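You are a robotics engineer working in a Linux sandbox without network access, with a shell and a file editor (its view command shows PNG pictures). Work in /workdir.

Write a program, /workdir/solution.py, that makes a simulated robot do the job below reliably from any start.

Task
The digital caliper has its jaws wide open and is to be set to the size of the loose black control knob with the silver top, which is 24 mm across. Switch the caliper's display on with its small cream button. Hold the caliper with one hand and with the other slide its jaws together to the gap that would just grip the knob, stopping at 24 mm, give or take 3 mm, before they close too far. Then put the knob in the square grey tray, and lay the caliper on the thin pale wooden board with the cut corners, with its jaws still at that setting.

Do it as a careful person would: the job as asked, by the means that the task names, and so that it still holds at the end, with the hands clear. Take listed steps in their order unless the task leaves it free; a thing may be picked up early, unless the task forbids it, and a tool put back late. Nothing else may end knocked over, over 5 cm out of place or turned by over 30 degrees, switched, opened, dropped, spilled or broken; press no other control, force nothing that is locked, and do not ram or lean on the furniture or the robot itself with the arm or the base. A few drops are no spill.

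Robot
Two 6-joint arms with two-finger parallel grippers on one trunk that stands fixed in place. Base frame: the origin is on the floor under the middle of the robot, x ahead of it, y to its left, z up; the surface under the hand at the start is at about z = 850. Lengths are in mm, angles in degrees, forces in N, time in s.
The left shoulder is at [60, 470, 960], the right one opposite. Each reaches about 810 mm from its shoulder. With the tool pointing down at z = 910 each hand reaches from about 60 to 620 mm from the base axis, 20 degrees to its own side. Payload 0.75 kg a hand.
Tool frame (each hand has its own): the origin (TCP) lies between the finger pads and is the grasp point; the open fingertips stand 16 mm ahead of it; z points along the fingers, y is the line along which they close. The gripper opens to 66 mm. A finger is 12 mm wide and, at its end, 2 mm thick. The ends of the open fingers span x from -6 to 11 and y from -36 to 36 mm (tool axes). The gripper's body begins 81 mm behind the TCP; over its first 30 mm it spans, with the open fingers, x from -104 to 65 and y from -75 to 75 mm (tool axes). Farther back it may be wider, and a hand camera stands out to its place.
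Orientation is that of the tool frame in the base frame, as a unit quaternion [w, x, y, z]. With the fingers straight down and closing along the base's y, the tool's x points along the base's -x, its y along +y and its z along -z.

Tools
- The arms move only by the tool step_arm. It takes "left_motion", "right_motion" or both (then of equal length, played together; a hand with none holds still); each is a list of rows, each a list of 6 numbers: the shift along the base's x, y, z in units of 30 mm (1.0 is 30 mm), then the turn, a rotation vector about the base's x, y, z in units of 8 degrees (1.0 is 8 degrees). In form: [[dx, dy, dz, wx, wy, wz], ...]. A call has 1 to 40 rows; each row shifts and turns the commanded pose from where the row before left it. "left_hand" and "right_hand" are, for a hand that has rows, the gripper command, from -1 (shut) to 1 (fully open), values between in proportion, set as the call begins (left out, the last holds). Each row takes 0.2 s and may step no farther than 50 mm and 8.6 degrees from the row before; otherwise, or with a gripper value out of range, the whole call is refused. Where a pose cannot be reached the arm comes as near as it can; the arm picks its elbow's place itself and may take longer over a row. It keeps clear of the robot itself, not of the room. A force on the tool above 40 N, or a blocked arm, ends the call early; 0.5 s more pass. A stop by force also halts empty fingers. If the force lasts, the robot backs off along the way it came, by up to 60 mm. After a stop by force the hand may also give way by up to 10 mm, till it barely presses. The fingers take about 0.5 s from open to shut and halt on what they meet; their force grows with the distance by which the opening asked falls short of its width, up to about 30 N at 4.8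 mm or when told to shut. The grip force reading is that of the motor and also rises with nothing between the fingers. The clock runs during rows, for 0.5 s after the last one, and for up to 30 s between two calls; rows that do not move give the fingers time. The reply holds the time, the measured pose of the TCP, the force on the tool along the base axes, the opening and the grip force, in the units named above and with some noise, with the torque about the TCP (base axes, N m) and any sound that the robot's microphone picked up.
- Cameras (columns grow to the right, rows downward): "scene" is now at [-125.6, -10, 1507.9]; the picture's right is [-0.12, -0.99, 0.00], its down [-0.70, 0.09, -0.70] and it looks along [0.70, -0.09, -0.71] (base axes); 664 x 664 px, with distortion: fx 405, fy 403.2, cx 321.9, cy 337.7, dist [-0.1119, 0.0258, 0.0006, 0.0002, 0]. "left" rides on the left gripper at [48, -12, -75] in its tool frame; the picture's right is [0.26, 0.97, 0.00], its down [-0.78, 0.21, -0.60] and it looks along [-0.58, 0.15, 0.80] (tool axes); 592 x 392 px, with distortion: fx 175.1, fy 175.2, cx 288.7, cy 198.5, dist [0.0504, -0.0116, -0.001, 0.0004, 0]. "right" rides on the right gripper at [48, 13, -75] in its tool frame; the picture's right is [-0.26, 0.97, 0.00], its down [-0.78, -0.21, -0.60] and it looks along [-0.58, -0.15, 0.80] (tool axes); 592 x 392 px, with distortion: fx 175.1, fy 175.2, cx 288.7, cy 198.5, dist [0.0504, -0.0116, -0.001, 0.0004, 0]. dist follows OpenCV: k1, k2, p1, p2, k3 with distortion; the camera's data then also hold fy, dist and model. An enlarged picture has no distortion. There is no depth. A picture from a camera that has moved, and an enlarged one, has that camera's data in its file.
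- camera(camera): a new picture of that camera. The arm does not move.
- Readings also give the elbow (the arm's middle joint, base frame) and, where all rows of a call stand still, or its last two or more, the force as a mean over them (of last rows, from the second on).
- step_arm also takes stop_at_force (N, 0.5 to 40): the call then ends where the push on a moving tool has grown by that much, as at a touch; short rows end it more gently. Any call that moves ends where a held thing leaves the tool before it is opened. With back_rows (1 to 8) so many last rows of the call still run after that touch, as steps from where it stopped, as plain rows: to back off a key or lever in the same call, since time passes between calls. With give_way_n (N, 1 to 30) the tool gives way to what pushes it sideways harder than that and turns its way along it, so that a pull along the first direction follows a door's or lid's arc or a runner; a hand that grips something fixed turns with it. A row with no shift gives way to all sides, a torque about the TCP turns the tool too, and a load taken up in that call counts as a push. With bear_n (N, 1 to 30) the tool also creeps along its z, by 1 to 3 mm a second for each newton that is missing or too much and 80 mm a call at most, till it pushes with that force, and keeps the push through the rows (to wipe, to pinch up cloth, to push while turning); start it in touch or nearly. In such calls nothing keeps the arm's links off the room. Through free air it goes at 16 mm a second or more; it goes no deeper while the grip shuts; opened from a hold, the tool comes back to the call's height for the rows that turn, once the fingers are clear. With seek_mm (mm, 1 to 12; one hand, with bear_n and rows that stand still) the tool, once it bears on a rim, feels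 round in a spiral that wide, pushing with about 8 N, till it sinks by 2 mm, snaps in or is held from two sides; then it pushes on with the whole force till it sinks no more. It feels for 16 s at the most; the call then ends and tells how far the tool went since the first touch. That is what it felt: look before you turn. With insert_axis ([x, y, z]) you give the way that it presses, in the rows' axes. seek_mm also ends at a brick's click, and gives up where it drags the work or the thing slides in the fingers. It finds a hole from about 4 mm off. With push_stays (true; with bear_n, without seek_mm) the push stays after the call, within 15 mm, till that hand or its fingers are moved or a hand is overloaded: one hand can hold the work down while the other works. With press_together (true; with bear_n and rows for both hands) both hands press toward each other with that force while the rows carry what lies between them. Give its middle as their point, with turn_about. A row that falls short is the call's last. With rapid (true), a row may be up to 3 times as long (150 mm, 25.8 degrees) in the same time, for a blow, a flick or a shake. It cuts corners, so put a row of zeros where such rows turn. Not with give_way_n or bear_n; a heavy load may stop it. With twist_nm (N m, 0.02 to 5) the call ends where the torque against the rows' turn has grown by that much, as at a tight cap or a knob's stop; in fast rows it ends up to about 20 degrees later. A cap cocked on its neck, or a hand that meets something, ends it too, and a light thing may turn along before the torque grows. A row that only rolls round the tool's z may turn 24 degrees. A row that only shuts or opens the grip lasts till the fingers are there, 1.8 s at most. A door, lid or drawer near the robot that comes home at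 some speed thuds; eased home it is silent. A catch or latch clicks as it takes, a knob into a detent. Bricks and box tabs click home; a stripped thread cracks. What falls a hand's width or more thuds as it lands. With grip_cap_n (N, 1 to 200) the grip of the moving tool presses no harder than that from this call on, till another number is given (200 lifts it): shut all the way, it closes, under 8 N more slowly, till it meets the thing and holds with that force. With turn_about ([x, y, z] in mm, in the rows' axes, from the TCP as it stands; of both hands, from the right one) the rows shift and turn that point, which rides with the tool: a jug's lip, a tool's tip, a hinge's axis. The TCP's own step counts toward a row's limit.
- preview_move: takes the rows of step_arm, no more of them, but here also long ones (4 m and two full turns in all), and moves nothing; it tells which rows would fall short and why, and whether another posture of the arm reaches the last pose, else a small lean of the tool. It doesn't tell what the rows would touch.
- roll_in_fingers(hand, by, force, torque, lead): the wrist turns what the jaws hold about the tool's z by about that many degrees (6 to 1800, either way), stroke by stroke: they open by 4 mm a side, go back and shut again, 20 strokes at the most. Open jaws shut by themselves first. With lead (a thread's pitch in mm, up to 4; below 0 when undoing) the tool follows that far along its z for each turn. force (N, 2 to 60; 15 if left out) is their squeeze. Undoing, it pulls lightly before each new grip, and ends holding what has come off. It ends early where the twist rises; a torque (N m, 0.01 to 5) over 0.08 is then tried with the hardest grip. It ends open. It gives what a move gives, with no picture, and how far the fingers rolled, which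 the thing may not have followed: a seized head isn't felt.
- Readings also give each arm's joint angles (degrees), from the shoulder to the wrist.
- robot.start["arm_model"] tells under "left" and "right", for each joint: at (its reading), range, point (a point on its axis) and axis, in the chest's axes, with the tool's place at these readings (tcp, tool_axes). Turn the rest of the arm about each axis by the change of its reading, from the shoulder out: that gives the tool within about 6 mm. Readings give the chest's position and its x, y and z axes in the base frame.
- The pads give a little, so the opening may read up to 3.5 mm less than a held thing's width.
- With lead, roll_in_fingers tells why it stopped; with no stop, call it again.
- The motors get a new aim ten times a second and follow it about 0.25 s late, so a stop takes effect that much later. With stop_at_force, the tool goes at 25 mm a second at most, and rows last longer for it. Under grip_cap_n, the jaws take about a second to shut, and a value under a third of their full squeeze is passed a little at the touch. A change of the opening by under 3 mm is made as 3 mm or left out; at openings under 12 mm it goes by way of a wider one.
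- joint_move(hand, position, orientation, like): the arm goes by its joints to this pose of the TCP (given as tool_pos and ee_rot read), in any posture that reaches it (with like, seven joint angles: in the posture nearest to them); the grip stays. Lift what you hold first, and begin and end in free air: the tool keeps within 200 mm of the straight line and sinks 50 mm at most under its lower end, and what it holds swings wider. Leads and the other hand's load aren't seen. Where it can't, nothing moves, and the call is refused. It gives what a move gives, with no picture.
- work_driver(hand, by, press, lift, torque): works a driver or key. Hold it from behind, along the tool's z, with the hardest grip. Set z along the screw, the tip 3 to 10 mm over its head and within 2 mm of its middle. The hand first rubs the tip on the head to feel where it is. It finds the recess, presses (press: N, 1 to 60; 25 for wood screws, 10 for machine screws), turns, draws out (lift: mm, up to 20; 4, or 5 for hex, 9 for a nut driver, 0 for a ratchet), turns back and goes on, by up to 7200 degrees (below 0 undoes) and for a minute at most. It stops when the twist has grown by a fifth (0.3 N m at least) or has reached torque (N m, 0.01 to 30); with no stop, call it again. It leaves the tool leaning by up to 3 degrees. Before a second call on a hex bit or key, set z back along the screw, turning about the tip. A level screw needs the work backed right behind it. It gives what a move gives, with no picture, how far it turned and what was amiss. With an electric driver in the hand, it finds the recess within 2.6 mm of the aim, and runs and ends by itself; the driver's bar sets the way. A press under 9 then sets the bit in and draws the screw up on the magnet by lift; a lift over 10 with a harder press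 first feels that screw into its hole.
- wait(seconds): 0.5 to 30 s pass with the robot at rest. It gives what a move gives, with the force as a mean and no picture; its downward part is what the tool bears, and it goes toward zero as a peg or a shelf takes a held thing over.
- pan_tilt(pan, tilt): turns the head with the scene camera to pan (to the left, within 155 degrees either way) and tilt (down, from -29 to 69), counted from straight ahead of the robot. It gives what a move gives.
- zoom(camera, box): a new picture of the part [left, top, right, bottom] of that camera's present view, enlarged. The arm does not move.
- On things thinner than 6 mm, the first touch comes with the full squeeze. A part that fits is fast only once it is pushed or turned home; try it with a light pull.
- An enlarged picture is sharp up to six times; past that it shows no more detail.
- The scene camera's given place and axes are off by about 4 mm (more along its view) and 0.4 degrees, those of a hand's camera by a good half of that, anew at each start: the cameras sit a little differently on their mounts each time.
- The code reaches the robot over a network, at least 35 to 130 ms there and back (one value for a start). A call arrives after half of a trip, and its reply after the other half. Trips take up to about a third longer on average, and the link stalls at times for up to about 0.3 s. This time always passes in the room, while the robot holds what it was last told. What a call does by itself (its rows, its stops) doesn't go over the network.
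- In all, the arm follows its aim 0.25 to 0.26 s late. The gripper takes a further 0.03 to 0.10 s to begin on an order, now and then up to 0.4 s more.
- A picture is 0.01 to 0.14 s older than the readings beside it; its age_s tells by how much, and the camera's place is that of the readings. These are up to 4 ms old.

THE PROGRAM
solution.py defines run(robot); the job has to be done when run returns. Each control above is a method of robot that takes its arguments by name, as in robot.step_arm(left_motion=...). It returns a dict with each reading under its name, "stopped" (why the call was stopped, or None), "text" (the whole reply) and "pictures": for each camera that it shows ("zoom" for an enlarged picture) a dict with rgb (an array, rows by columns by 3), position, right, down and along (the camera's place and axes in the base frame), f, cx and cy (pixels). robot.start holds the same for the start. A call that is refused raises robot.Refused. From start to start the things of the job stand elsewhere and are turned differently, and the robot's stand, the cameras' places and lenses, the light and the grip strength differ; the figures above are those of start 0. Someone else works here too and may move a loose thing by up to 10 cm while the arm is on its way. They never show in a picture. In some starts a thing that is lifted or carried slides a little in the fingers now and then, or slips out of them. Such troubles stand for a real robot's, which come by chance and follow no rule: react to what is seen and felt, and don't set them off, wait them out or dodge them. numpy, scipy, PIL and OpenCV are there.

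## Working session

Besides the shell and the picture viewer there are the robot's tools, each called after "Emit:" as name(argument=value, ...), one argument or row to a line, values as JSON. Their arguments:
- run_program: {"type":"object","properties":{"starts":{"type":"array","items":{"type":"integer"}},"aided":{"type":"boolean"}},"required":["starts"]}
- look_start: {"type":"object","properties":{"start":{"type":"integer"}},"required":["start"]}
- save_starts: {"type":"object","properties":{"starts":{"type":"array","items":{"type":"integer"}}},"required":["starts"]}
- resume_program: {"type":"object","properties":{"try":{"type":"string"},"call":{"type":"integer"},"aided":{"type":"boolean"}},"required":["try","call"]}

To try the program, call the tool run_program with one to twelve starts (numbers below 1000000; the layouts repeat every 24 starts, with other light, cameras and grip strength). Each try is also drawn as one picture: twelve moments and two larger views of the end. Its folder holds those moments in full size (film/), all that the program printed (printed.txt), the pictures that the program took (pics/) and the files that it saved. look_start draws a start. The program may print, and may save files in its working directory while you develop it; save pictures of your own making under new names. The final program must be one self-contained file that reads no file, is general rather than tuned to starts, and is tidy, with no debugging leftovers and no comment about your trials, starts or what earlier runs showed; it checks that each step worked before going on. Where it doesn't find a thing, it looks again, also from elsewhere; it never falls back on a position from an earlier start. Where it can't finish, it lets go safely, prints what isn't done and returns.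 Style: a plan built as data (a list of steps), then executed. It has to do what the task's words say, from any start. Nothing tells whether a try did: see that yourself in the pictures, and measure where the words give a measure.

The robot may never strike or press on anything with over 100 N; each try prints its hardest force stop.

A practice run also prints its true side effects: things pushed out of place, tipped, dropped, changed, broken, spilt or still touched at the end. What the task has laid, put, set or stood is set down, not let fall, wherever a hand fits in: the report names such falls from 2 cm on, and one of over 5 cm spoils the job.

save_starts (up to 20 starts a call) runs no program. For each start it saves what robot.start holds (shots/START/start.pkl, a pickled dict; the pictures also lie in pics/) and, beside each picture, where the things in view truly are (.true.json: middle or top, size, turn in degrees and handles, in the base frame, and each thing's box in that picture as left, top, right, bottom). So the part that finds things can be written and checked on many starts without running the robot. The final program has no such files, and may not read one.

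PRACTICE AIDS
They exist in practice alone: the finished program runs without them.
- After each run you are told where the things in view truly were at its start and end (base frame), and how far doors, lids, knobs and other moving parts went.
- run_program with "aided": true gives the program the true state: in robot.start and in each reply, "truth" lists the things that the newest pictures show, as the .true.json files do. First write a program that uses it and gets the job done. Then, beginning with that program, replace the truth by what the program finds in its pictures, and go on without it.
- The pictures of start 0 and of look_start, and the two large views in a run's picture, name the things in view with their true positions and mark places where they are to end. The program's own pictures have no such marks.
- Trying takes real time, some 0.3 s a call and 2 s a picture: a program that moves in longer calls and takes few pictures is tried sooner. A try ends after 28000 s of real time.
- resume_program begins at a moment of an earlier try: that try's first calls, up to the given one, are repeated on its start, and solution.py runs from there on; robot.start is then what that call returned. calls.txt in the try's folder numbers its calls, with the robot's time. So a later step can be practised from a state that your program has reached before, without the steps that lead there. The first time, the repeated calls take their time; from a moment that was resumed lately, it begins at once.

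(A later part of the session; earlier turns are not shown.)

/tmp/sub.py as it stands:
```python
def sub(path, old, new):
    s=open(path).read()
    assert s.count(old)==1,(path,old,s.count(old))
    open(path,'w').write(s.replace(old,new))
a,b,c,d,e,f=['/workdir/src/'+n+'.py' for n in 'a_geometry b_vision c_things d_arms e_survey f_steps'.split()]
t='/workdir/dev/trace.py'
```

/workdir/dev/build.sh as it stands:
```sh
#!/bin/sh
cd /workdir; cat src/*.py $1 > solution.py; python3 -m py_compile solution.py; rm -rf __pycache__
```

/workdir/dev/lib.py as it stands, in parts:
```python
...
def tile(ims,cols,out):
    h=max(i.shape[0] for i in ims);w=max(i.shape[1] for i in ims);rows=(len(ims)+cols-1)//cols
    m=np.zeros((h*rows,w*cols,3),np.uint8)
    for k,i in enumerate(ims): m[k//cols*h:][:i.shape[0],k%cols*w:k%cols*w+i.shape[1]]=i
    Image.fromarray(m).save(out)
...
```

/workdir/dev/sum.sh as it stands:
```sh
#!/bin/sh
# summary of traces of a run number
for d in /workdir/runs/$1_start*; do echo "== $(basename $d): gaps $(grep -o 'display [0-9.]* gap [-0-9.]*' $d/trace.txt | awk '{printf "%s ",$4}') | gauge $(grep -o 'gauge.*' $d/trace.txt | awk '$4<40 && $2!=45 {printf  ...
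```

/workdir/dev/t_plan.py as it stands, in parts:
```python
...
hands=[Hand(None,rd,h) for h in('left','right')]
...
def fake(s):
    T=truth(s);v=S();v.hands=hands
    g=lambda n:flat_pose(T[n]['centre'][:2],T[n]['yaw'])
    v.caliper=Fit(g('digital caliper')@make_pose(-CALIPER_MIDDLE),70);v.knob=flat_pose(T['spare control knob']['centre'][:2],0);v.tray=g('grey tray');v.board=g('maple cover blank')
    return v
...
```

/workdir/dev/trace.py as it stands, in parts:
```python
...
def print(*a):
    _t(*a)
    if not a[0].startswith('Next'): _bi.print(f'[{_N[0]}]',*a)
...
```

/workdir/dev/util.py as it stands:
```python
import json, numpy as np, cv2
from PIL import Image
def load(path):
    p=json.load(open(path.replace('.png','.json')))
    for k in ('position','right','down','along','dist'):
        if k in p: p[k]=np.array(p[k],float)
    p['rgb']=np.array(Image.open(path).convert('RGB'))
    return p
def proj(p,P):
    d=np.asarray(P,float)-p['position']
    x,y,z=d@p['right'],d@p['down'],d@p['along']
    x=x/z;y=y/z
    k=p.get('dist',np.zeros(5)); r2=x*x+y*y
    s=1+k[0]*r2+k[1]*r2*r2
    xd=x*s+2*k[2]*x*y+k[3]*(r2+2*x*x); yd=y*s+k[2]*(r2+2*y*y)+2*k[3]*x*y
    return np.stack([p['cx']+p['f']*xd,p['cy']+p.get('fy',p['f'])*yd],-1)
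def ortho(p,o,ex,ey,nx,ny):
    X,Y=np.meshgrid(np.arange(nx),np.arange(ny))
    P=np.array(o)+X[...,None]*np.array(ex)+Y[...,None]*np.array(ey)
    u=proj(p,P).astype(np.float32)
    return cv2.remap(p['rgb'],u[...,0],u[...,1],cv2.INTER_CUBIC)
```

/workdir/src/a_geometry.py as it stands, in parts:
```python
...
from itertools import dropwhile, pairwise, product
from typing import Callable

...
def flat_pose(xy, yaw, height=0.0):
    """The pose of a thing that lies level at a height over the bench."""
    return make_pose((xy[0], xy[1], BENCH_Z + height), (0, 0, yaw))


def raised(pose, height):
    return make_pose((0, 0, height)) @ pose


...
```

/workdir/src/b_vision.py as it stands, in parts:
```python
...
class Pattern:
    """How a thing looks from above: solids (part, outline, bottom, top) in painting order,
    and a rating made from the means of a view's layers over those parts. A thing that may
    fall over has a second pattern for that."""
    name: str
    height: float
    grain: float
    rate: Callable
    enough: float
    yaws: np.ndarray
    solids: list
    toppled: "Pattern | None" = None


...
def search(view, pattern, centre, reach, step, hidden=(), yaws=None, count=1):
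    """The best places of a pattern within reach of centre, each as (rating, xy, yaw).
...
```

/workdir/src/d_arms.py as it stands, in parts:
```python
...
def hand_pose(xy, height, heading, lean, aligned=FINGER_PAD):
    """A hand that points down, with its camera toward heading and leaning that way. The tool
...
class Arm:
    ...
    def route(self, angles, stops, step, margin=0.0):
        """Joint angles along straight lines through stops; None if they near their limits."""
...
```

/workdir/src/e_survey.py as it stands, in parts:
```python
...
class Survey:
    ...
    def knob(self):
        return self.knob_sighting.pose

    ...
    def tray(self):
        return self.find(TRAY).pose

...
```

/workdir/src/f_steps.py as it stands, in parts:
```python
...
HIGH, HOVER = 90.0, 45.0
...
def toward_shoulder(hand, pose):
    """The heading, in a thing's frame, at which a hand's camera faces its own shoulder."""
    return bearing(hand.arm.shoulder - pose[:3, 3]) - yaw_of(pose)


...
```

Emit:
run_program(
  starts=[1009,1011,1013,1014,1019],
  aided=true,
)

```text
start 1009: the program ran to its end; ended at 278 s after 154 calls; force stops 0; side effects: none; picture: runs/023_start1009/film.png
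truly, at the start (base frame, mm): digital caliper middle [331.0, -18.0, 853.0], turned -95.0 degrees; caliper slider middle [342.0, -15.0, 857.0], slid to 70.0 (shut 0.0, open 149.0); spare control knob middle [449.0, 92.0, 857.0], turned 19.0 degrees; grey tray top [552.0, 136.0, 854.0], turned -113.0 degrees; maple cover blank middle [357.0, -356.0, 854.0], turned 4.0 degrees; pot nut spanner middle [480.0, 275.0, 851.0], turned -88.0 degrees; soldering jig middle [540.0, -30.0, 864.0], turned -75.0 degrees; grey tray middle [552.0, 136.0, 862.0], turned -113.0 degrees; white guitar pick middle [528.0, 245.0, 851.0], turned -85.0 degrees; orange guitar pick middle [528.0, 285.0, 851.0], turned -121.0 degrees
truly, at the end (base frame, mm): caliper power button middle [376.0, -343.0, 872.0], slid to -0.0 (shut 0.0, open 1.0); digital caliper middle [343.0, -377.0, 861.0], turned -131.0 degrees; caliper slider middle [384.0, -347.0, 864.0], slid to 23.6 (shut 0.0, open 149.0); spare control knob middle [555.0, 134.0, 861.0], turned 19.0 degrees; grey tray top [552.0, 135.0, 854.0], turned -113.0 degrees; maple cover blank middle [360.0, -359.0, 854.0], turned 5.0 degrees; spare guitar neck middle [505.0, -503.0, 863.0], turned -90.0 degrees; brass wire brush middle [532.0, 469.0, 862.0], turned -97.0 degrees; pot nut spanner middle [480.0, 275.0, 851.0], turned -88.0 degrees; kitchen scale tare button middle [594.0, -475.0, 869.0], slid to -0.0 (shut 0.0, open 2.0); orange guitar pick middle [528.0, 285.0, 851.0], turned -121.0 degrees; yoghurt cup middle [584.0, 545.0, 877.0], turned -160.0 degrees; long fret stone middle [575.0, -585.0, 856.0], turned -86.0 degrees; plastic template middle [308.0, 610.0, 731.0], turned -90.0 degrees; white guitar pick middle [528.0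, 245.0, 851.0], turned -85.0 degrees; white plastic strip middle [278.0, 686.0, 730.0], turned -90.0 degrees
truly, parts that move: caliper slider slides from 0 (shut) to 149 (open) mm: 70 at the start, 23.6 to 72.2 on the way, 23.6 at the end; kitchen scale tare button slides from 0 (shut) to 2 (open) mm: -0 at the start, -0 to -0 on the way, -0 at the end; caliper power button slides from 0 (shut) to 1 (open) mm: -0 at the start, -0 to 1 on the way, -0 at the end; amplifier volume knob turns from 0 (shut) to 300 (open) degrees: 0 at the start, 0 to 0 on the way, 0 at the end; amplifier power switch turns from -22 (shut) to 22 (open) degrees: -22 at the start, -22 to -22 on the way, -22 at the end; filter pointer knob turns from 0 (shut) to 150 (open) degrees: 135 at the start, 135 to 135 on the way, 135 at the end
[154] The job is done.
calls 154 real 302

start 1011: the program ran to its end; ended at 273 s after 145 calls; force stops 0; side effects: none; picture: runs/023_start1011/film.png
truly, at the start (base frame, mm): digital caliper middle [341.0, -47.0, 853.0], turned -99.0 degrees; caliper slider middle [353.0, -45.0, 857.0], slid to 70.0 (shut 0.0, open 149.0); spare control knob middle [450.0, 50.0, 857.0], turned -90.0 degrees; grey tray top [475.0, 139.0, 854.0], turned -15.0 degrees; maple cover blank middle [264.0, -272.0, 854.0], turned 155.0 degrees; grey tray middle [475.0, 139.0, 862.0], turned -15.0 degrees; pot nut spanner middle [480.0, 275.0, 851.0], turned -88.0 degrees; soldering jig middle [540.0, -30.0, 864.0], turned -75.0 degrees; white guitar pick middle [528.0, 245.0, 851.0], turned -86.0 degrees; orange guitar pick middle [528.0, 285.0, 851.0], turned -122.0 degrees
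truly, at the end (base frame, mm): caliper power button middle [244.0, -246.0, 872.0], slid to -0.0 (shut 0.0, open 1.0); digital caliper middle [269.0, -287.0, 861.0], turned -56.0 degrees; caliper slider middle [250.0, -239.0, 864.0], slid to 23.8 (shut 0.0, open 149.0); spare control knob middle [481.0, 136.0, 861.0], turned -90.0 degrees; grey tray top [475.0, 139.0, 854.0], turned -15.0 degrees; maple cover blank middle [264.0, -272.0, 854.0], turned 155.0 degrees; spare guitar neck middle [505.0, -503.0, 863.0], turned -90.0 degrees; brass wire brush middle [532.0, 469.0, 862.0], turned -98.0 degrees; pot nut spanner middle [480.0, 275.0, 851.0], turned -88.0 degrees; kitchen scale tare button middle [594.0, -475.0, 869.0], slid to -0.0 (shut 0.0, open 2.0); orange guitar pick middle [528.0, 285.0, 851.0], turned -122.0 degrees; yoghurt cup middle [584.0, 544.0, 877.0], turned -160.0 degrees; plastic template middle [309.0, 610.0, 731.0], turned -90.0 degrees; white guitar pick middle [528.0, 245.0, 851.0], turned -86.0 degrees; long fret stone middle [575.0, -585.0, 856.0], turned -86.0 degrees; white plastic strip middle [278.0, 686.0, 730.0], turned -90.0 degrees
truly, parts that move: caliper slider slides from 0 (shut) to 149 (open) mm: 70 at the start, 23.8 to 74.1 on the way, 23.8 at the end; filter pointer knob turns from 0 (shut) to 150 (open) degrees: 135 at the start, 135 to 135 on the way, 135 at the end; bass tone knob turns from 0 (shut) to 300 (open) degrees: 250 at the start, 250 to 250 on the way, 250 at the end; kitchen scale tare button slides from 0 (shut) to 2 (open) mm: -0 at the start, -0 to -0 on the way, -0 at the end; caliper power button slides from 0 (shut) to 1 (open) mm: -0 at the start, -0 to 1 on the way, -0 at the end; amplifier volume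 knob turns from 0 (shut) to 300 (open) degrees: 0 at the start, 0 to 0 on the way, 0 at the end
[145] The job is done.
calls 145 real 315

start 1013: the program ran to its end; ended at 272 s after 148 calls; force stops 0; side effects: none; picture: runs/023_start1013/film.png
truly, at the start (base frame, mm): digital caliper middle [348.0, 26.0, 853.0], turned -90.0 degrees; caliper slider middle [359.0, 30.0, 857.0], slid to 70.0 (shut 0.0, open 149.0); spare control knob middle [450.0, 150.0, 857.0], turned -90.0 degrees; grey tray top [457.0, 251.0, 854.0], turned 7.0 degrees; maple cover blank middle [327.0, -227.0, 854.0], turned 10.0 degrees; grey tray middle [457.0, 251.0, 862.0], turned 7.0 degrees; soldering jig middle [540.0, 70.0, 864.0], turned -75.0 degrees; pot nut spanner middle [480.0, 375.0, 851.0], turned -88.0 degrees; white guitar pick middle [528.0, 345.0, 851.0], turned -85.0 degrees; orange guitar pick middle [528.0, 385.0, 851.0], turned -121.0 degrees; amplifier volume knob middle [720.0, 328.0, 1053.0], turned to 0.0 degrees (shut 0.0, open 300.0); silver jack plug middle [708.0, 374.0, 1053.0], turned -90.0 degrees
truly, at the end (base frame, mm): caliper power button middle [343.0, -193.0, 872.0], slid to -0.0 (shut 0.0, open 1.0); digital caliper middle [315.0, -231.0, 861.0], turned -124.0 degrees; caliper slider middle [352.0, -196.0, 864.0], slid to 24.1 (shut 0.0, open 149.0); spare control knob middle [458.0, 250.0, 861.0], turned -86.0 degrees; grey tray top [457.0, 251.0, 854.0], turned 7.0 degrees; maple cover blank middle [327.0, -227.0, 854.0], turned 10.0 degrees; spare guitar neck middle [505.0, -403.0, 863.0], turned -90.0 degrees; pot nut spanner middle [480.0, 375.0, 851.0], turned -88.0 degrees; orange guitar pick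 middle [528.0, 385.0, 851.0], turned -121.0 degrees; grey tray middle [457.0, 251.0, 862.0], turned 7.0 degrees; white guitar pick middle [528.0, 345.0, 851.0], turned -85.0 degrees; brass wire brush middle [532.0, 569.0, 862.0], turned -97.0 degrees; long fret stone middle [575.0, -485.0, 856.0], turned -86.0 degrees; kitchen scale tare button middle [594.0, -375.0, 869.0], slid to -0.0 (shut 0.0, open 2.0); green screwdriver middle [568.0, -645.0, 858.0], turned -85.0 degrees; orange screwdriver middle [613.0, -635.0, 858.0], turned -85.0 degrees
truly, parts that move: caliper slider slides from 0 (shut) to 149 (open) mm: 70 at the start, 24.1 to 72.1 on the way, 24.1 at the end; amplifier volume knob turns from 0 (shut) to 300 (open) degrees: 0 at the start, 0 to 0 on the way, 0 at the end; filter pointer knob turns from 0 (shut) to 150 (open) degrees: 135 at the start, 135 to 135 on the way, 135 at the end; kitchen scale tare button slides from 0 (shut) to 2 (open) mm: -0 at the start, -0 to -0 on the way, -0 at the end; caliper power button slides from 0 (shut) to 1 (open) mm: -0 at the start, -0 to 1 on the way, -0 at the end
[148] The job is done.
calls 148 real 316

start 1014: the program ran to its end; ended at 402 s after 221 calls; force stops 0; side effects: none; picture: runs/023_start1014/film.png
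truly, at the start (base frame, mm): digital caliper middle [363.0, 74.0, 853.0], turned 1.0 degrees; caliper slider middle [359.0, 85.0, 857.0], slid to 70.0 (shut 0.0, open 149.0); spare control knob middle [450.0, 140.0, 857.0], turned 152.0 degrees; grey tray top [506.0, 245.0, 854.0], turned 155.0 degrees; maple cover blank middle [372.0, -290.0, 854.0], turned -101.0 degrees; grey tray middle [506.0, 245.0, 862.0], turned 155.0 degrees; pot nut spanner middle [480.0, 375.0, 851.0], turned -88.0 degrees; soldering jig middle [540.0, 70.0, 864.0], turned -75.0 degrees; white guitar pick middle [528.0, 345.0, 851.0], turned -86.0 degrees; orange guitar pick middle [528.0, 385.0, 851.0], turned -122.0 degrees; steel bridge plate middle [645.0, 60.0, 857.0], turned -98.0 degrees; amplifier volume knob middle [720.0, 328.0, 1053.0], turned to 0.0 degrees (shut 0.0, open 300.0)
truly, at the end (base frame, mm): caliper power button middle [382.0, -255.0, 872.0], slid to -0.0 (shut 0.0, open 1.0); digital caliper middle [371.0, -303.0, 861.0], turned -100.0 degrees; caliper slider middle [391.0, -254.0, 864.0], slid to 22.5 (shut 0.0, open 149.0); spare control knob middle [511.0, 247.0, 861.0], turned 153.0 degrees; grey tray top [507.0, 245.0, 854.0], turned 155.0 degrees; maple cover blank middle [372.0, -290.0, 854.0], turned -101.0 degrees; spare guitar neck middle [505.0, -403.0, 863.0], turned -90.0 degrees; pot nut spanner middle [480.0, 375.0, 851.0], turned -88.0 degrees; orange guitar pick middle [528.0, 385.0, 851.0], turned -122.0 degrees; white guitar pick middle [528.0, 345.0, 851.0], turned -86.0 degrees; brass wire brush middle [532.0, 569.0, 862.0], turned -98.0 degrees; long fret stone middle [575.0, -485.0, 856.0], turned -86.0 degrees; kitchen scale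 tare button middle [594.0, -375.0, 869.0], slid to -0.0 (shut 0.0, open 2.0); grey tray middle [507.0, 245.0, 862.0], turned 155.0 degrees; green screwdriver middle [568.0, -645.0, 858.0], turned -85.0 degrees; orange screwdriver middle [613.0, -635.0, 858.0], turned -85.0 degrees
truly, parts that move: caliper slider slides from 0 (shut) to 149 (open) mm: 70 at the start, 22.5 to 77.3 on the way, 22.5 at the end; amplifier volume knob turns from 0 (shut) to 300 (open) degrees: 0 at the start, 0 to 0 on the way, 0 at the end; filter pointer knob turns from 0 (shut) to 150 (open) degrees: 135 at the start, 135 to 135 on the way, 135 at the end; kitchen scale tare button slides from 0 (shut) to 2 (open) mm: -0 at the start, -0 to -0 on the way, -0 at the end; caliper power button slides from 0 (shut) to 1 (open) mm: -0 at the start, -0 to 1 on the way, -0 at the end; amplifier power switch turns from -22 (shut) to 22 (open) degrees: -22 at the start, -22 to -22 on the way, -22 at the end
[221] The job is done.
calls 221 real 430

start 1019: the program ran to its end; ended at 320 s after 169 calls; force stops 0; side effects: none; picture: runs/023_start1019/film.png
truly, at the start (base frame, mm): digital caliper middle [396.0, -11.0, 853.0], turned -109.0 degrees; caliper slider middle [408.0, -11.0, 857.0], slid to 70.0 (shut 0.0, open 149.0); spare control knob middle [502.0, 88.0, 857.0], turned 115.0 degrees; grey tray top [546.0, 190.0, 854.0], turned 8.0 degrees; maple cover blank middle [430.0, -285.0, 854.0], turned -63.0 degrees; grey tray middle [546.0, 190.0, 862.0], turned 8.0 degrees; pot nut spanner middle [530.0, 325.0, 851.0], turned -88.0 degrees; white guitar pick middle [578.0, 295.0, 851.0], turned -86.0 degrees; soldering jig middle [590.0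, 20.0, 864.0], turned -75.0 degrees; orange guitar pick middle [578.0, 335.0, 851.0], turned -122.0 degrees
truly, at the end (base frame, mm): caliper power button middle [422.0, -248.0, 872.0], slid to -0.0 (shut 0.0, open 1.0); digital caliper middle [428.0, -294.0, 861.0], turned -79.0 degrees; caliper slider middle [430.0, -244.0, 864.0], slid to 25.4 (shut 0.0, open 149.0); spare control knob middle [543.0, 190.0, 861.0], turned 111.0 degrees; grey tray top [546.0, 190.0, 854.0], turned 8.0 degrees; maple cover blank middle [430.0, -285.0, 854.0], turned -63.0 degrees; spare guitar neck middle [555.0, -453.0, 863.0], turned -90.0 degrees; pot nut spanner middle [530.0, 325.0, 851.0], turned -88.0 degrees; brass wire brush middle [582.0, 519.0, 862.0], turned -98.0 degrees; orange guitar pick middle [578.0, 335.0, 851.0], turned -122.0 degrees; white guitar pick middle [578.0, 295.0, 851.0], turned -86.0 degrees; kitchen scale tare button middle [644.0, -425.0, 869.0], slid to -0.0 (shut 0.0, open 2.0); long fret stone middle [625.0, -535.0, 856.0], turned -86.0 degrees; plastic template middle [359.0, 660.0, 731.0], turned -90.0 degrees; grey tray middle [546.0, 190.0, 862.0], turned 8.0 degrees; yoghurt cup middle [634.0, 594.0, 877.0], turned -160.0 degrees
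truly, parts that move: caliper slider slides from 0 (shut) to 149 (open) mm: 70 at the start, 24.8 to 73.1 on the way, 25.4 at the end; filter pointer knob turns from 0 (shut) to 150 (open) degrees: 135 at the start, 135 to 135 on the way, 135 at the end; caliper power button slides from 0 (shut) to 1 (open) mm: -0 at the start, -0 to 1 on the way, -0 at the end; amplifier volume knob turns from 0 (shut) to 300 (open) degrees: 0 at the start, 0 to 0 on the way, 0 at the end; kitchen scale tare button slides from 0 (shut) to 2 (open) mm: -0 at the start, -0 to -0 on the way, -0 at the end
[125] Beginning again: stopped in row 9 (right hand): the held thing left the tool; the commanded pose is now the measured one.
[169] The job is done.
calls 169 real 361
```

```bash
cd /workdir; dev/build.sh; dev/sum.sh 023; sed -n '1,/Next: slide/p' runs/023_start1014/trace.txt | grep -v 'rating\|look shift' | cut -c1-150 | head -130
```

```text
== 023_start1009: gaps 70.84 72.98 24.38 24.36 24.66  | gauge 28.9 27.4 24.1  | touch [0.2,-1.8,-0.1] [0.0,0.2,1.1] [1.2,-1.3,-1.1] [1.3,0.7,-3.7] 
== 023_start1011: gaps 70.07 70.86 24.27 24.3 24.23  | gauge 31.4 29.9 25.9 25.7 24.3  | touch [1.2,0.0,-0.5] [0.5,-0.5,-0.4] [2.3,-1.1,0.3] [0.2,0.2,-0.0] 
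== 023_start1013: gaps 70.06 71.96 24.59 24.61 24.53  | gauge 31.1 29.1 26.4 24.6  | touch [0.9,-2.2,-0.4] [0.0,0.4,-0.6] [1.5,-1.5,0.2] [2.1,2.1,1.1] 
== 023_start1014: gaps 70.57 70.92 75.62 78.52 23.97 23.96 23.67  | gauge 30.1 27.4 25.4 23.3  | touch [1.1,-0.8,0.1] [3.6,-1.7,-0.6] [0.6,-2.9,0.1] [0.6,-0.2,-0.3] [1.7,-0.6,-3.5] [1.4,0.2,-5.1] 
== 023_start1019: gaps 69.89 71.89 24.88 24.87 25.69 26.0  | gauge 29.8 28.6 25.4 25.4 25.0  | touch [1.0,-3.1,-1.2] [1.4,0.2,-0.6] [1.4,-1.1,-1.3] [2.5,1.6,-1.2] 
 [2] left move [304.0, 442.0, 1061.0] hd 180 err [-1.2, -0.5, 3.5] [-0.5, 0.3, 0.1] F [12.0, -3.0, 7.0] w 66.1
 [3] right move [304.0, -442.0, 1061.0] hd 180 err [-1.1, 0.1, 6.1] [1.0, 0.2, 0.0] F [12.0, 4.0, 7.0] w 66.1
 [5] found caliper [326.0, 82.8] 2 scene 
    gauge 45.0 -> 70.5
    display 0.01 gap 70.57 support 0.91 z 8.1 tilt [0.1, 0.0]
Next: switch the caliper's display on.
 [6] left move [354.0, 72.0, 972.0] hd 116 err [-3.2, 3.2, -10.5] [0.7, 1.1, -0.2] F [-9.0, 13.0, -1.0] w 66.1
 [7] left move [354.0, 72.0, 927.0] hd 116 err [0.6, -0.1, 1.2] [-0.3, -0.1, -0.3] F [2.0, -3.0, 6.0] w 66.1
    sight caliper moved [9.6, 4.8, 1.4] tilt [1.7, -2.0] yaw -5.2 z 1.4 gap 70.6 191 0.91
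    offsets [0.4, -0.1, 0.6, 1.2, -0.9, 5.8] left [2.8, 0.6, 0.0, -0.3, 0.9, -1.1]
 [9] left open_to 0 -> 0.0 15.2 [350.1, 69.0, 925.2] [4.0, -3.0, 5.0]
 [10] left move [357.0, 73.0, 901.0] hd 115 err [-1.7, -1.1, -0.7] [0.2, -0.1, -0.1] F [1.0, -3.0, 6.0] w 0.0
    sight caliper moved [0.8, -0.0, -0.2] tilt [-0.3, 0.8] yaw 0.4 z -0.1 gap 70.2 219 0.9
 [12] left move [358.0, 73.0, 889.0] hd 115 err [-0.0, 0.9, 0.3] [0.1, -0.0, -0.2] F [1.0, -3.0, 6.0] w 0.0
 [13]   sink [0.5, 0.6, 4.5] F [1.0, 0.0, 6.0] 0.0
 [14]   sink [0.5, 0.8, 2.4] F [-1.0, 1.0, 5.0] 0.0
 [15]   sink [0.8, 0.3, 1.0] F [-0.0, 1.0, 5.0] 0.0
 [16]   sink [1.1, -0.1, 0.9] F [0.0, -0.0, 7.0] 0.0
 [17]   sink [0.7, -0.5, 0.4] F [2.0, -3.0, 8.0] 0.0
 [18]   sink [1.1, -0.8, 0.1] F [4.0, -4.0, 11.0] 0.0
 [18] left touched err [1.1, -0.8, 0.1] [-0.4, -0.3, 0.1] F [4.0, -4.0, 11.0]
 [19] left move [359.0, 72.0, 917.0] hd 115 err [0.1, -0.2, -1.8] [-0.4, -0.1, 0.0] F [-0.0, 1.0, -10.0] w 0.0
 [20] left move [359.0, 72.0, 965.0] hd 115 err [1.3, 0.4, 1.3] [0.3, -0.0, 0.2] F [0.0, -0.0, -10.0] w 0.0
 [21] left move [304.0, 442.0, 1061.0] hd 180 err [2.5, 3.4, 7.2] [0.2, -1.3, 1.0] F [1.0, -0.0, -9.0] w 0.0
 [22] left open_to 66 -> 66.1 0.2 [306.5, 445.7, 1068.7] [2.0, 1.0, -8.0]
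 [24] found caliper [327.0, 81.2] 2 scene 
    gauge 45.0 -> 71.0
    display 0.01 gap 70.92 support 0.92 z 8.2 tilt [0.1, 0.0]
Next: switch the caliper's display on.
 [25] left move [355.0, 71.0, 972.0] hd 116 err [-5.0, -3.0, -7.1] [0.2, 0.6, -0.7] F [-8.0, 13.0, -2.0] w 66.1
 [26] left move [355.0, 71.0, 927.0] hd 116 err [-0.3, -1.8, 1.8] [-0.0, 0.0, -0.2] F [1.0, -3.0, 8.0] w 66.1
    sight caliper moved [2.9, 0.2, -0.0] tilt [-0.3, 0.8] yaw 0.3 z -0.0 gap 70.6 206 0.92
    offsets [0.7, -0.3, 0.8, 0.3, -1.2, 7.2] left [1.7, 0.1, -0.0, -0.2, 0.6, -0.4]
 [28] left open_to 0 -> 0.0 15.0 [353.7, 69.8, 926.7] [4.0, -3.0, 5.0]
 [29] left move [357.0, 71.0, 901.0] hd 116 err [-0.1, 1.5, -0.5] [-0.1, 0.1, 0.2] F [1.0, -2.0, 7.0] w 0.0
    sight caliper moved [0.3, 0.2, 0.2] tilt [-0.0, 0.7] yaw 0.9 z 0.2 gap 70.5 224 0.93
 [31] left move [357.0, 71.0, 889.0] hd 116 err [0.3, 0.1, 0.6] [-0.1, -0.3, -0.1] F [2.0, -2.0, 6.0] w 0.0
 [32]   sink [0.7, -0.1, 5.5] F [2.0, -2.0, 6.0] 0.0
 [33]   sink [-1.0, -0.0, 3.6] F [-1.0, 4.0, 3.0] 0.0
 [34]   sink [-1.4, 0.4, 1.1] F [-4.0, 5.0, 4.0] 0.0
 [35]   sink [-1.5, 0.5, 0.2] F [-4.0, 5.0, 5.0] 0.0
 [36]   sink [-1.2, 0.4, -0.4] F [-7.0, 6.0, 6.0] 0.0
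 [37]   sink [-0.0, 0.1, -0.5] F [-9.0, 9.0, 7.0] 0.0
 [38]   sink [1.3, 0.3, -0.7] F [-8.0, 9.0, 9.0] 0.0
 [39]   sink [2.3, -0.6, -0.6] F [-4.0, 7.0, 10.0] 0.0
 [40]   sink [2.9, -1.1, -0.7] F [0.0, 2.0, 11.0] 0.0
 [41]   sink [3.6, -1.7, -0.6] F [9.0, -6.0, 15.0] 0.0
 [41] left touched err [3.6, -1.7, -0.6] [-0.8, -0.9, 0.0] F [9.0, -6.0, 15.0]
 [42] left move [360.0, 69.0, 917.0] hd 116 err [-0.4, -0.6, -0.8] [0.3, 0.5, -0.3] F [-1.0, -0.0, -10.0] w 0.0
 [43] left move [360.0, 69.0, 966.0] hd 115 err [1.9, 0.4, 1.2] [-0.1, -0.6, 0.3] F [0.0, 0.0, -9.0] w 0.0
 [44] left move [304.0, 442.0, 1061.0] hd 180 err [0.5, 2.4, 6.3] [0.5, -1.5, 0.9] F [3.0, -2.0, -9.0] w 0.0
 [45] left open_to 66 -> 66.1 0.0 [303.7, 444.0, 1069.3] [-1.0, -2.0, -8.0]
 [47] found caliper [332.0, 78.8] 2 scene 
    gauge 45.0 -> 75.5
    display 0.61 gap 75.62 support 0.92 z 7.5 tilt [0.1, -0.1]
Next: slide the jaws to the knob's size.
```

```bash
cd /workdir; python3 - <<'E'
import glob,re
for r in sorted(glob.glob('runs/01[458]_start*')+glob.glob('runs/02[13]_start*')):
    L=open(r+'/trace.txt').read().split('\n')
    out=[];on=False
    for l in L:
        if 'open_to 0 ->' in l and 18<float(l.split('->')[1].split()[0])<23: on=True; out.append('|')
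        m=re.search(r'move \[(.*?)\] hd \S+ err \[(.*?)\]',l)
        if on and m: out.append(m[2].split(',')[2].strip())
        if on and 'touched' in l: out.append('T'+l.split('[')[2].split(']')[0].split(',')[2].strip()); on=False
    print(r[5:],' '.join(out))
E
```

```text
014_start13 | -0.7 2.7 1.8 -0.5 T-0.0
014_start15 | -1.2 -1.6 -3.1 1.3 T-2.1
014_start16 | -1.8 3.0 0.6 0.1 T-1.7
014_start17 | -3.1 3.4 0.7 1.0 T-1.0
014_start4 | -0.5 1.8 1.9 -0.5 T-1.3
014_start9 | -1.1 -0.6 -1.8 0.9 T-0.6
015_start18 | -1.0 1.5 0.1 -0.3 T-1.2
015_start19 | 1.2 1.5 -1.1 -3.1 T-0.2
015_start20 | 0.0 1.3 -0.3 0.1 T-0.1
015_start21 | 3.6 -1.5 1.1 -0.7 T1.1
015_start22 | 0.8 1.8 1.1 -2.0 T-2.0
015_start23 | -0.1 1.3 1.4 0.7 T-0.7
018_start17 | -0.5 1.8 -0.6 0.2 T-1.3
018_start19 | 2.0 1.0 0.2 -1.8 T-1.1
018_start24 | -0.7 1.0 -0.2 0.9 T-0.5
018_start25 | 0.6 -2.7 -1.0 1.0 T0.0
018_start27 | -0.9 2.4 0.9 -1.2 T-0.2
018_start30 | 0.8 0.4 -2.3 0.9 T-1.9
018_start34 | -1.2 2.2 2.3 -2.8 T2.8
018_start38 | 2.4 -3.6 -1.7 1.4 T-0.1
021_start12 | 0.8 1.7 1.8 -4.4 3.3 5.2
021_start18 | -0.4 0.5 -1.3 -4.1 0.8 9.0
021_start24 | -0.6 2.0 -0.2 0.7 -2.5 1.0 4.5
021_start30 | -0.4 0.0 -1.5 1.5 -1.2 0.9 T-0.1 | 0.4 0.5 -1.5 -0.6 T-0.9
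021_start34 | 2.9 2.6 -1.1 -3.0 4.2 6.2 -11.4 0.5 1.6 | -1.9 2.9 -0.7 T-0.9
021_start9 | -0.0 2.4 1.3 -0.3 0.7 T0.2 | -1.1 -0.5 -2.6 -1.9 -2.8 1.2 T-5.0
023_start1009 | -0.1 -1.6 -1.4 1.0 T-1.1
023_start1011 | -0.7 4.0 -0.8 -1.3 T0.3
023_start1013 | -1.1 2.0 1.3 0.7 T0.2
023_start1014 | 0.3 -0.2 -2.7 -1.0 T-3.5
023_start1019 | 2.3 -0.1 0.3 -0.4 T-1.3
```

```bash
cd /workdir; cat > /tmp/elb.py <<'E'
__name__='x'
exec(open('dev/t_plan.py').read())
h=hands[0]
print(h.arm.low,h.arm.high)
for s in range(24):
    v=fake(s); row=[]
    for L in (0,8,20,30):
        o=[]
        for p in (v.knob,v.tray):
            g=p@hand_pose((0,0),4.5,toward_shoulder(h,p),L)
            r=h.arm.route(h.angles,[raised(g,HIGH),g],80)
            o.append(None if r is None else int(r[:,2].min()))
        row.append(o)
    print(s,row,int(np.linalg.norm(v.knob[:2,3]-h.arm.shoulder[:2])),int(np.linalg.norm(v.tray[:2,3]-h.arm.shoulder[:2])))
for xy in [(280,150),(300,250),(340,150),(340,80),(340,10),(380,80),(300,330),(380,330),(480,200)]:
    p=flat_pose(xy,0); row=[]
    for L in (-40,-35,-25,0,35,45,50):
        g=p@hand_pose((0,0),4.5,toward_shoulder(h,p),L)
        r=h.arm.route(h.angles,[raised(g,HIGH),g],80)
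        row.append(None if r is None else (int(r[:,2].min()),int(r[:,4].min()),int(r[:,4].max())))
    print(xy,row)
E
python3 /tmp/elb.py; cat dev/forces.py
```

```text
exec(open('/workdir/dev/lib.py').read())
for run in sorted(sum([glob.glob(f'runs/{a}_*') for a in sys.argv[1:]],[])):
    L={e[1]:e for e in pickle.load(open(run+'/log.pkl','rb')) if e[0]=='lead'}
    best={};task='';el=0
    for l in open(run+'/trace.txt'):
        if l.startswith('Next'): task=l[6:9]
        m=re.search(r'\[(\d+)\] .* F (\[.*?\])',l)
        if m:
            if int(m[1]) in L: el=L[int(m[1])][3][2]
            F=np.linalg.norm(eval(m[2]))
            if F>best.get(task,(0,))[0]: best[task]=(round(F),round(el))
    print(run[5:],best)Traceback (most recent call last):
  File "/tmp/elb.py", line 2, in <module>
    exec(open('dev/t_plan.py').read())
    ~~~~^^^^^^^^^^^^^^^^^^^^^^^^^^^^^^
  File "<string>", line 1, in <module>
  File "<string>", line 5, in <module>
  File "/workdir/src/b_vision.py", line 65, in <module>
    @dataclass
     ^^^^^^^^^
    return wrap(cls)
    return _process_class(cls, init, repr, eq, order, unsafe_hash,
                          frozen, match_args, kw_only, slots,
                          weakref_slot)
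    and _is_type(type, cls, dataclasses, dataclasses.KW_ONLY,
        ~~~~~~~~^^^^^^^^^^^^^^^^^^^^^^^^^^^^^^^^^^^^^^^^^^^^^
                 _is_kw_only))):
                 ^^^^^^^^^^^^
    ns = sys.modules.get(cls.__module__).__dict__
         ^^^^^^^^^^^^^^^^^^^^^^^^^^^^^^^^^^^^^^^^
AttributeError: 'NoneType' object has no attribute '__dict__'. Did you mean: '__dir__'?
```

```bash
cd /workdir; python3 - <<'E'
exec(open('/tmp/sub.py').read())
sub(b,'toppled: "Pattern | None" = None','toppled: Optional["Pattern"] = None')
sub(a,'from typing import Callable','from typing import Callable, Optional')
E
python3 /tmp/elb.py; python3 dev/forces.py 014 015 018 023
```

```text
left [  7. -21. 112.   0.  90.   7.] True
right [  7. -21. 112.   0.  90.   7.] True
[-175. -104.   15. -175.    5. -175.] [175.  70. 178. 175. 126. 175.]
0 [[46, 64], [60, 75], [77, 89], [89, 99]] 537 499
1 [[43, None], [58, 21], [76, 56], [88, 71]] 542 594
2 [[None, None], [41, 36], [64, 61], [78, 75]] 575 582
3 [[None, 50], [42, 63], [65, 79], [78, 91]] 573 530
4 [[None, 29], [41, 50], [64, 70], [78, 83]] 575 559
5 [[62, 80], [73, 88], [87, 100], [98, 110]] 504 453
6 [[59, 64], [71, 74], [85, 88], [96, 99]] 511 499
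7 [[None, 35], [29, 53], [58, 72], [73, 84]] 588 553
8 [[57, 59], [69, 71], [84, 85], [95, 96]] 515 510
9 [[20, None], [47, None], [68, 43], [81, 62]] 565 618
10 [[62, 74], [73, 83], [87, 96], [98, 105]] 504 472
11 [[None, 28], [34, 49], [60, 69], [75, 82]] 584 560
12 [[40, 73], [56, 83], [74, 96], [86, 105]] 547 472
13 [[43, 69], [59, 79], [76, 92], [88, 102]] 541 486
14 [[None, None], [42, None], [65, 43], [78, 62]] 572 617
15 [[None, None], [None, None], [53, None], [69, 48]] 599 648
16 [[None, 37], [36, 55], [61, 73], [75, 85]] 582 550
17 [[41, 67], [57, 77], [74, 91], [87, 101]] 546 490
18 [[39, 40], [55, 56], [74, 74], [86, 86]] 548 547
19 [[None, 18], [30, 46], [58, 67], [73, 80]] 588 566
20 [[None, 39], [36, 56], [61, 74], [76, 86]] 581 548
21 [[35, 26], [53, 49], [72, 69], [84, 82]] 553 562
22 [[41, 52], [57, 65], [75, 81], [87, 92]] 545 525
23 [[46, 60], [60, 71], [77, 86], [89, 96]] 537 509
(280, 150) [(62, 90, 119), (67, 90, 113), (75, 88, 102), (97, 57, 90), (111, 7, 90), None, None]
(300, 250) [(84, 90, 110), (87, 90, 105), (94, 80, 95), (111, 52, 90), (111, 5, 90), None, None]
(340, 150) [None, (50, 90, 121), (62, 89, 108), (88, 60, 90), (111, 9, 90), None, None]
(340, 80) [None, None, (28, 89, 123), (71, 67, 90), (108, 13, 90), None, None]
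(340, 10) [None, None, None, (45, 77, 92), (94, 19, 90), None, None]
(380, 80) [None, None, None, (62, 71, 90), (103, 16, 90), None, None]
(300, 330) [(98, 90, 105), (100, 85, 101), (106, 76, 92), (111, 50, 90), (111, 5, 90), None, None]
(380, 330) [(77, 90, 113), (80, 90, 108), (87, 83, 98), (107, 54, 90), (111, 5, 90), None, None]
(480, 200) [None, None, None, (64, 70, 90), (104, 15, 90), None, None]
014_start13 {'': (15, 111), 'swi': (34, 49), 'sli': (21, 91), 'put': (28, 59), 'lay': (21, 87)}
014_start15 {'': (14, 111), 'swi': (24, 71), 'sli': (27, 53), 'put': (26, 56), 'lay': (24, 67)}
014_start16 {'': (15, 111), 'swi': (20, 75), 'sli': (23, 91), 'put': (26, 58), 'lay': (22, 70)}
014_start17 {'': (15, 110), 'swi': (34, 49), 'sli': (21, 78), 'put': (23, 67), 'lay': (24, 59)}
014_start4 {'': (15, 111), 'swi': (30, 56), 'sli': (24, 85), 'put': (34, 45), 'lay': (31, 46)}
014_start9 {'': (15, 111), 'swi': (31, 52), 'sli': (24, 82), 'put': (29, 50), 'lay': (32, 50)}
015_start18 {'': (15, 111), 'swi': (32, 49), 'sli': (20, 77), 'put': (20, 83), 'lay': (22, 60)}
015_start19 {'': (13, 110), 'swi': (18, 74), 'sli': (21, 85), 'put': (22, 62), 'lay': (20, 73)}
015_start20 {'': (15, 111), 'swi': (22, 73), 'sli': (22, 85), 'put': (23, 75), 'lay': (22, 74)}
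015_start21 {'': (14, 110), 'swi': (27, 46), 'sli': (20, 102), 'put': (30, 52), 'lay': (27, 51)}
015_start22 {'': (15, 110), 'swi': (30, 35), 'sli': (19, 92), 'put': (18, 84), 'lay': (29, 50)}
015_start23 {'': (14, 111), 'swi': (30, 51), 'sli': (21, 92), 'put': (24, 70), 'lay': (23, 61)}
018_start17 {'': (16, 110), 'swi': (18, 74), 'sli': (22, 108), 'put': (21, 76), 'lay': (22, 66)}
018_start19 {'': (12, 110), 'swi': (21, 61), 'sli': (21, 84), 'put': (21, 73), 'lay': (22, 66)}
018_start24 {'': (13, 111), 'swi': (21, 80), 'sli': (21, 76), 'put': (23, 63), 'lay': (19, 71)}
018_start25 {'': (13, 111), 'swi': (18, 77), 'sli': (19, 95), 'put': (19, 78), 'lay': (20, 77)}
018_start27 {'': (12, 111), 'swi': (24, 67), 'sli': (25, 82), 'put': (33, 40), 'lay': (17, 103)}
018_start30 {'': (15, 111), 'swi': (17, 96), 'sli': (19, 101), 'put': (17, 104), 'lay': (24, 64)}
018_start34 {'': (16, 111), 'swi': (17, 93), 'sli': (19, 103), 'put': (22, 84), 'lay': (26, 53)}
018_start38 {'': (16, 111), 'swi': (24, 63), 'sli': (33, 47), 'put': (23, 67), 'lay': (32, 50)}
023_start1009 {'': (14, 111), 'swi': (21, 75), 'sli': (19, 94), 'put': (20, 73), 'lay': (20, 76)}
023_start1011 {'': (14, 111), 'swi': (24, 64), 'sli': (24, 64), 'put': (36, 32), 'lay': (17, 102)}
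023_start1013 {'': (15, 111), 'swi': (18, 88), 'sli': (21, 104), 'put': (19, 108), 'lay': (36, 45)}
023_start1014 {'': (14, 110), 'swi': (18, 101), 'sli': (20, 100), 'put': (18, 103), 'lay': (25, 64)}
023_start1019 {'': (13, 111), 'swi': (21, 68), 'sli': (27, 52), 'put': (22, 79), 'lay': (23, 64)}
```

```bash
cd /workdir; cat > /tmp/elb.py <<'E'
__name__='x'
exec(open('dev/t_plan.py').read())
h=hands[0]
for xy in [(280,150),(300,250),(310,180),(340,150),(340,80),(340,10),(380,80),(340,250),(450,120),(480,200)]:
    p=flat_pose(xy,0); row=[]
    for turn in (0,30,45,60,90,-45,-90,180):
        a_,b_=(p@hand_pose((0,0),4.5,toward_shoulder(h,p)+turn,L) for L in (-28,40))
        r=h.arm.route(h.angles,[raised(a_,HIGH),a_,b_,h.rest],80,15)
        row.append(None if r is None else (int(r[:,2].min()),int(r[:,4].min()),int(r[:,4].max())))
    print(xy,row)
E
python3 /tmp/elb.py; python3 - <<'E'
exec(open('/workdir/dev/lib.py').read())
ims=[np.array(Image.open(f'/workdir/runs/{r}/pics/005_scene.png').convert('RGB'))[230:470,60:560] for r in ['022_start1008','022_start1009','022_start1010','022_start1014']]
tile([cv2.resize(i,None,fx=1.3,fy=1.3) for i in ims],2,'/tmp/m.png')
E
```

```text
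left [  7. -21. 112.   0.  90.   7.] True
right [  7. -21. 112.   0.  90.   7.] True
(280, 150) [None, (76, 27, 102), (81, 40, 97), (86, 48, 92), (99, 56, 90), (81, 34, 97), (99, 53, 90), None]
(300, 250) [None, (95, 29, 95), (98, 40, 92), (102, 45, 90), (111, 52, 90), (98, 36, 92), (109, 52, 90), None]
(310, 180) [None, (78, 27, 101), (82, 40, 97), (88, 48, 91), (100, 56, 90), (82, 34, 97), (100, 54, 90), None]
(340, 150) [None, (63, 27, 107), (68, 40, 102), (75, 49, 95), (89, 60, 90), (68, 34, 102), (89, 53, 90), None]
(340, 80) [None, None, None, (53, 51, 103), (73, 62, 90), None, (73, 52, 92), None]
(340, 10) [None, None, None, None, (48, 63, 93), None, (48, 51, 96), None]
(380, 80) [None, None, None, (39, 51, 109), (64, 62, 90), None, (64, 52, 94), None]
(340, 250) [None, (86, 28, 98), (90, 40, 94), (95, 46, 90), (106, 54, 90), (90, 35, 94), (104, 54, 90), None]
(450, 120) [None, None, None, None, (55, 61, 91), None, (55, 53, 95), None]
(480, 200) [None, None, None, (42, 50, 108), (66, 60, 90), None, (66, 55, 94), None]
```

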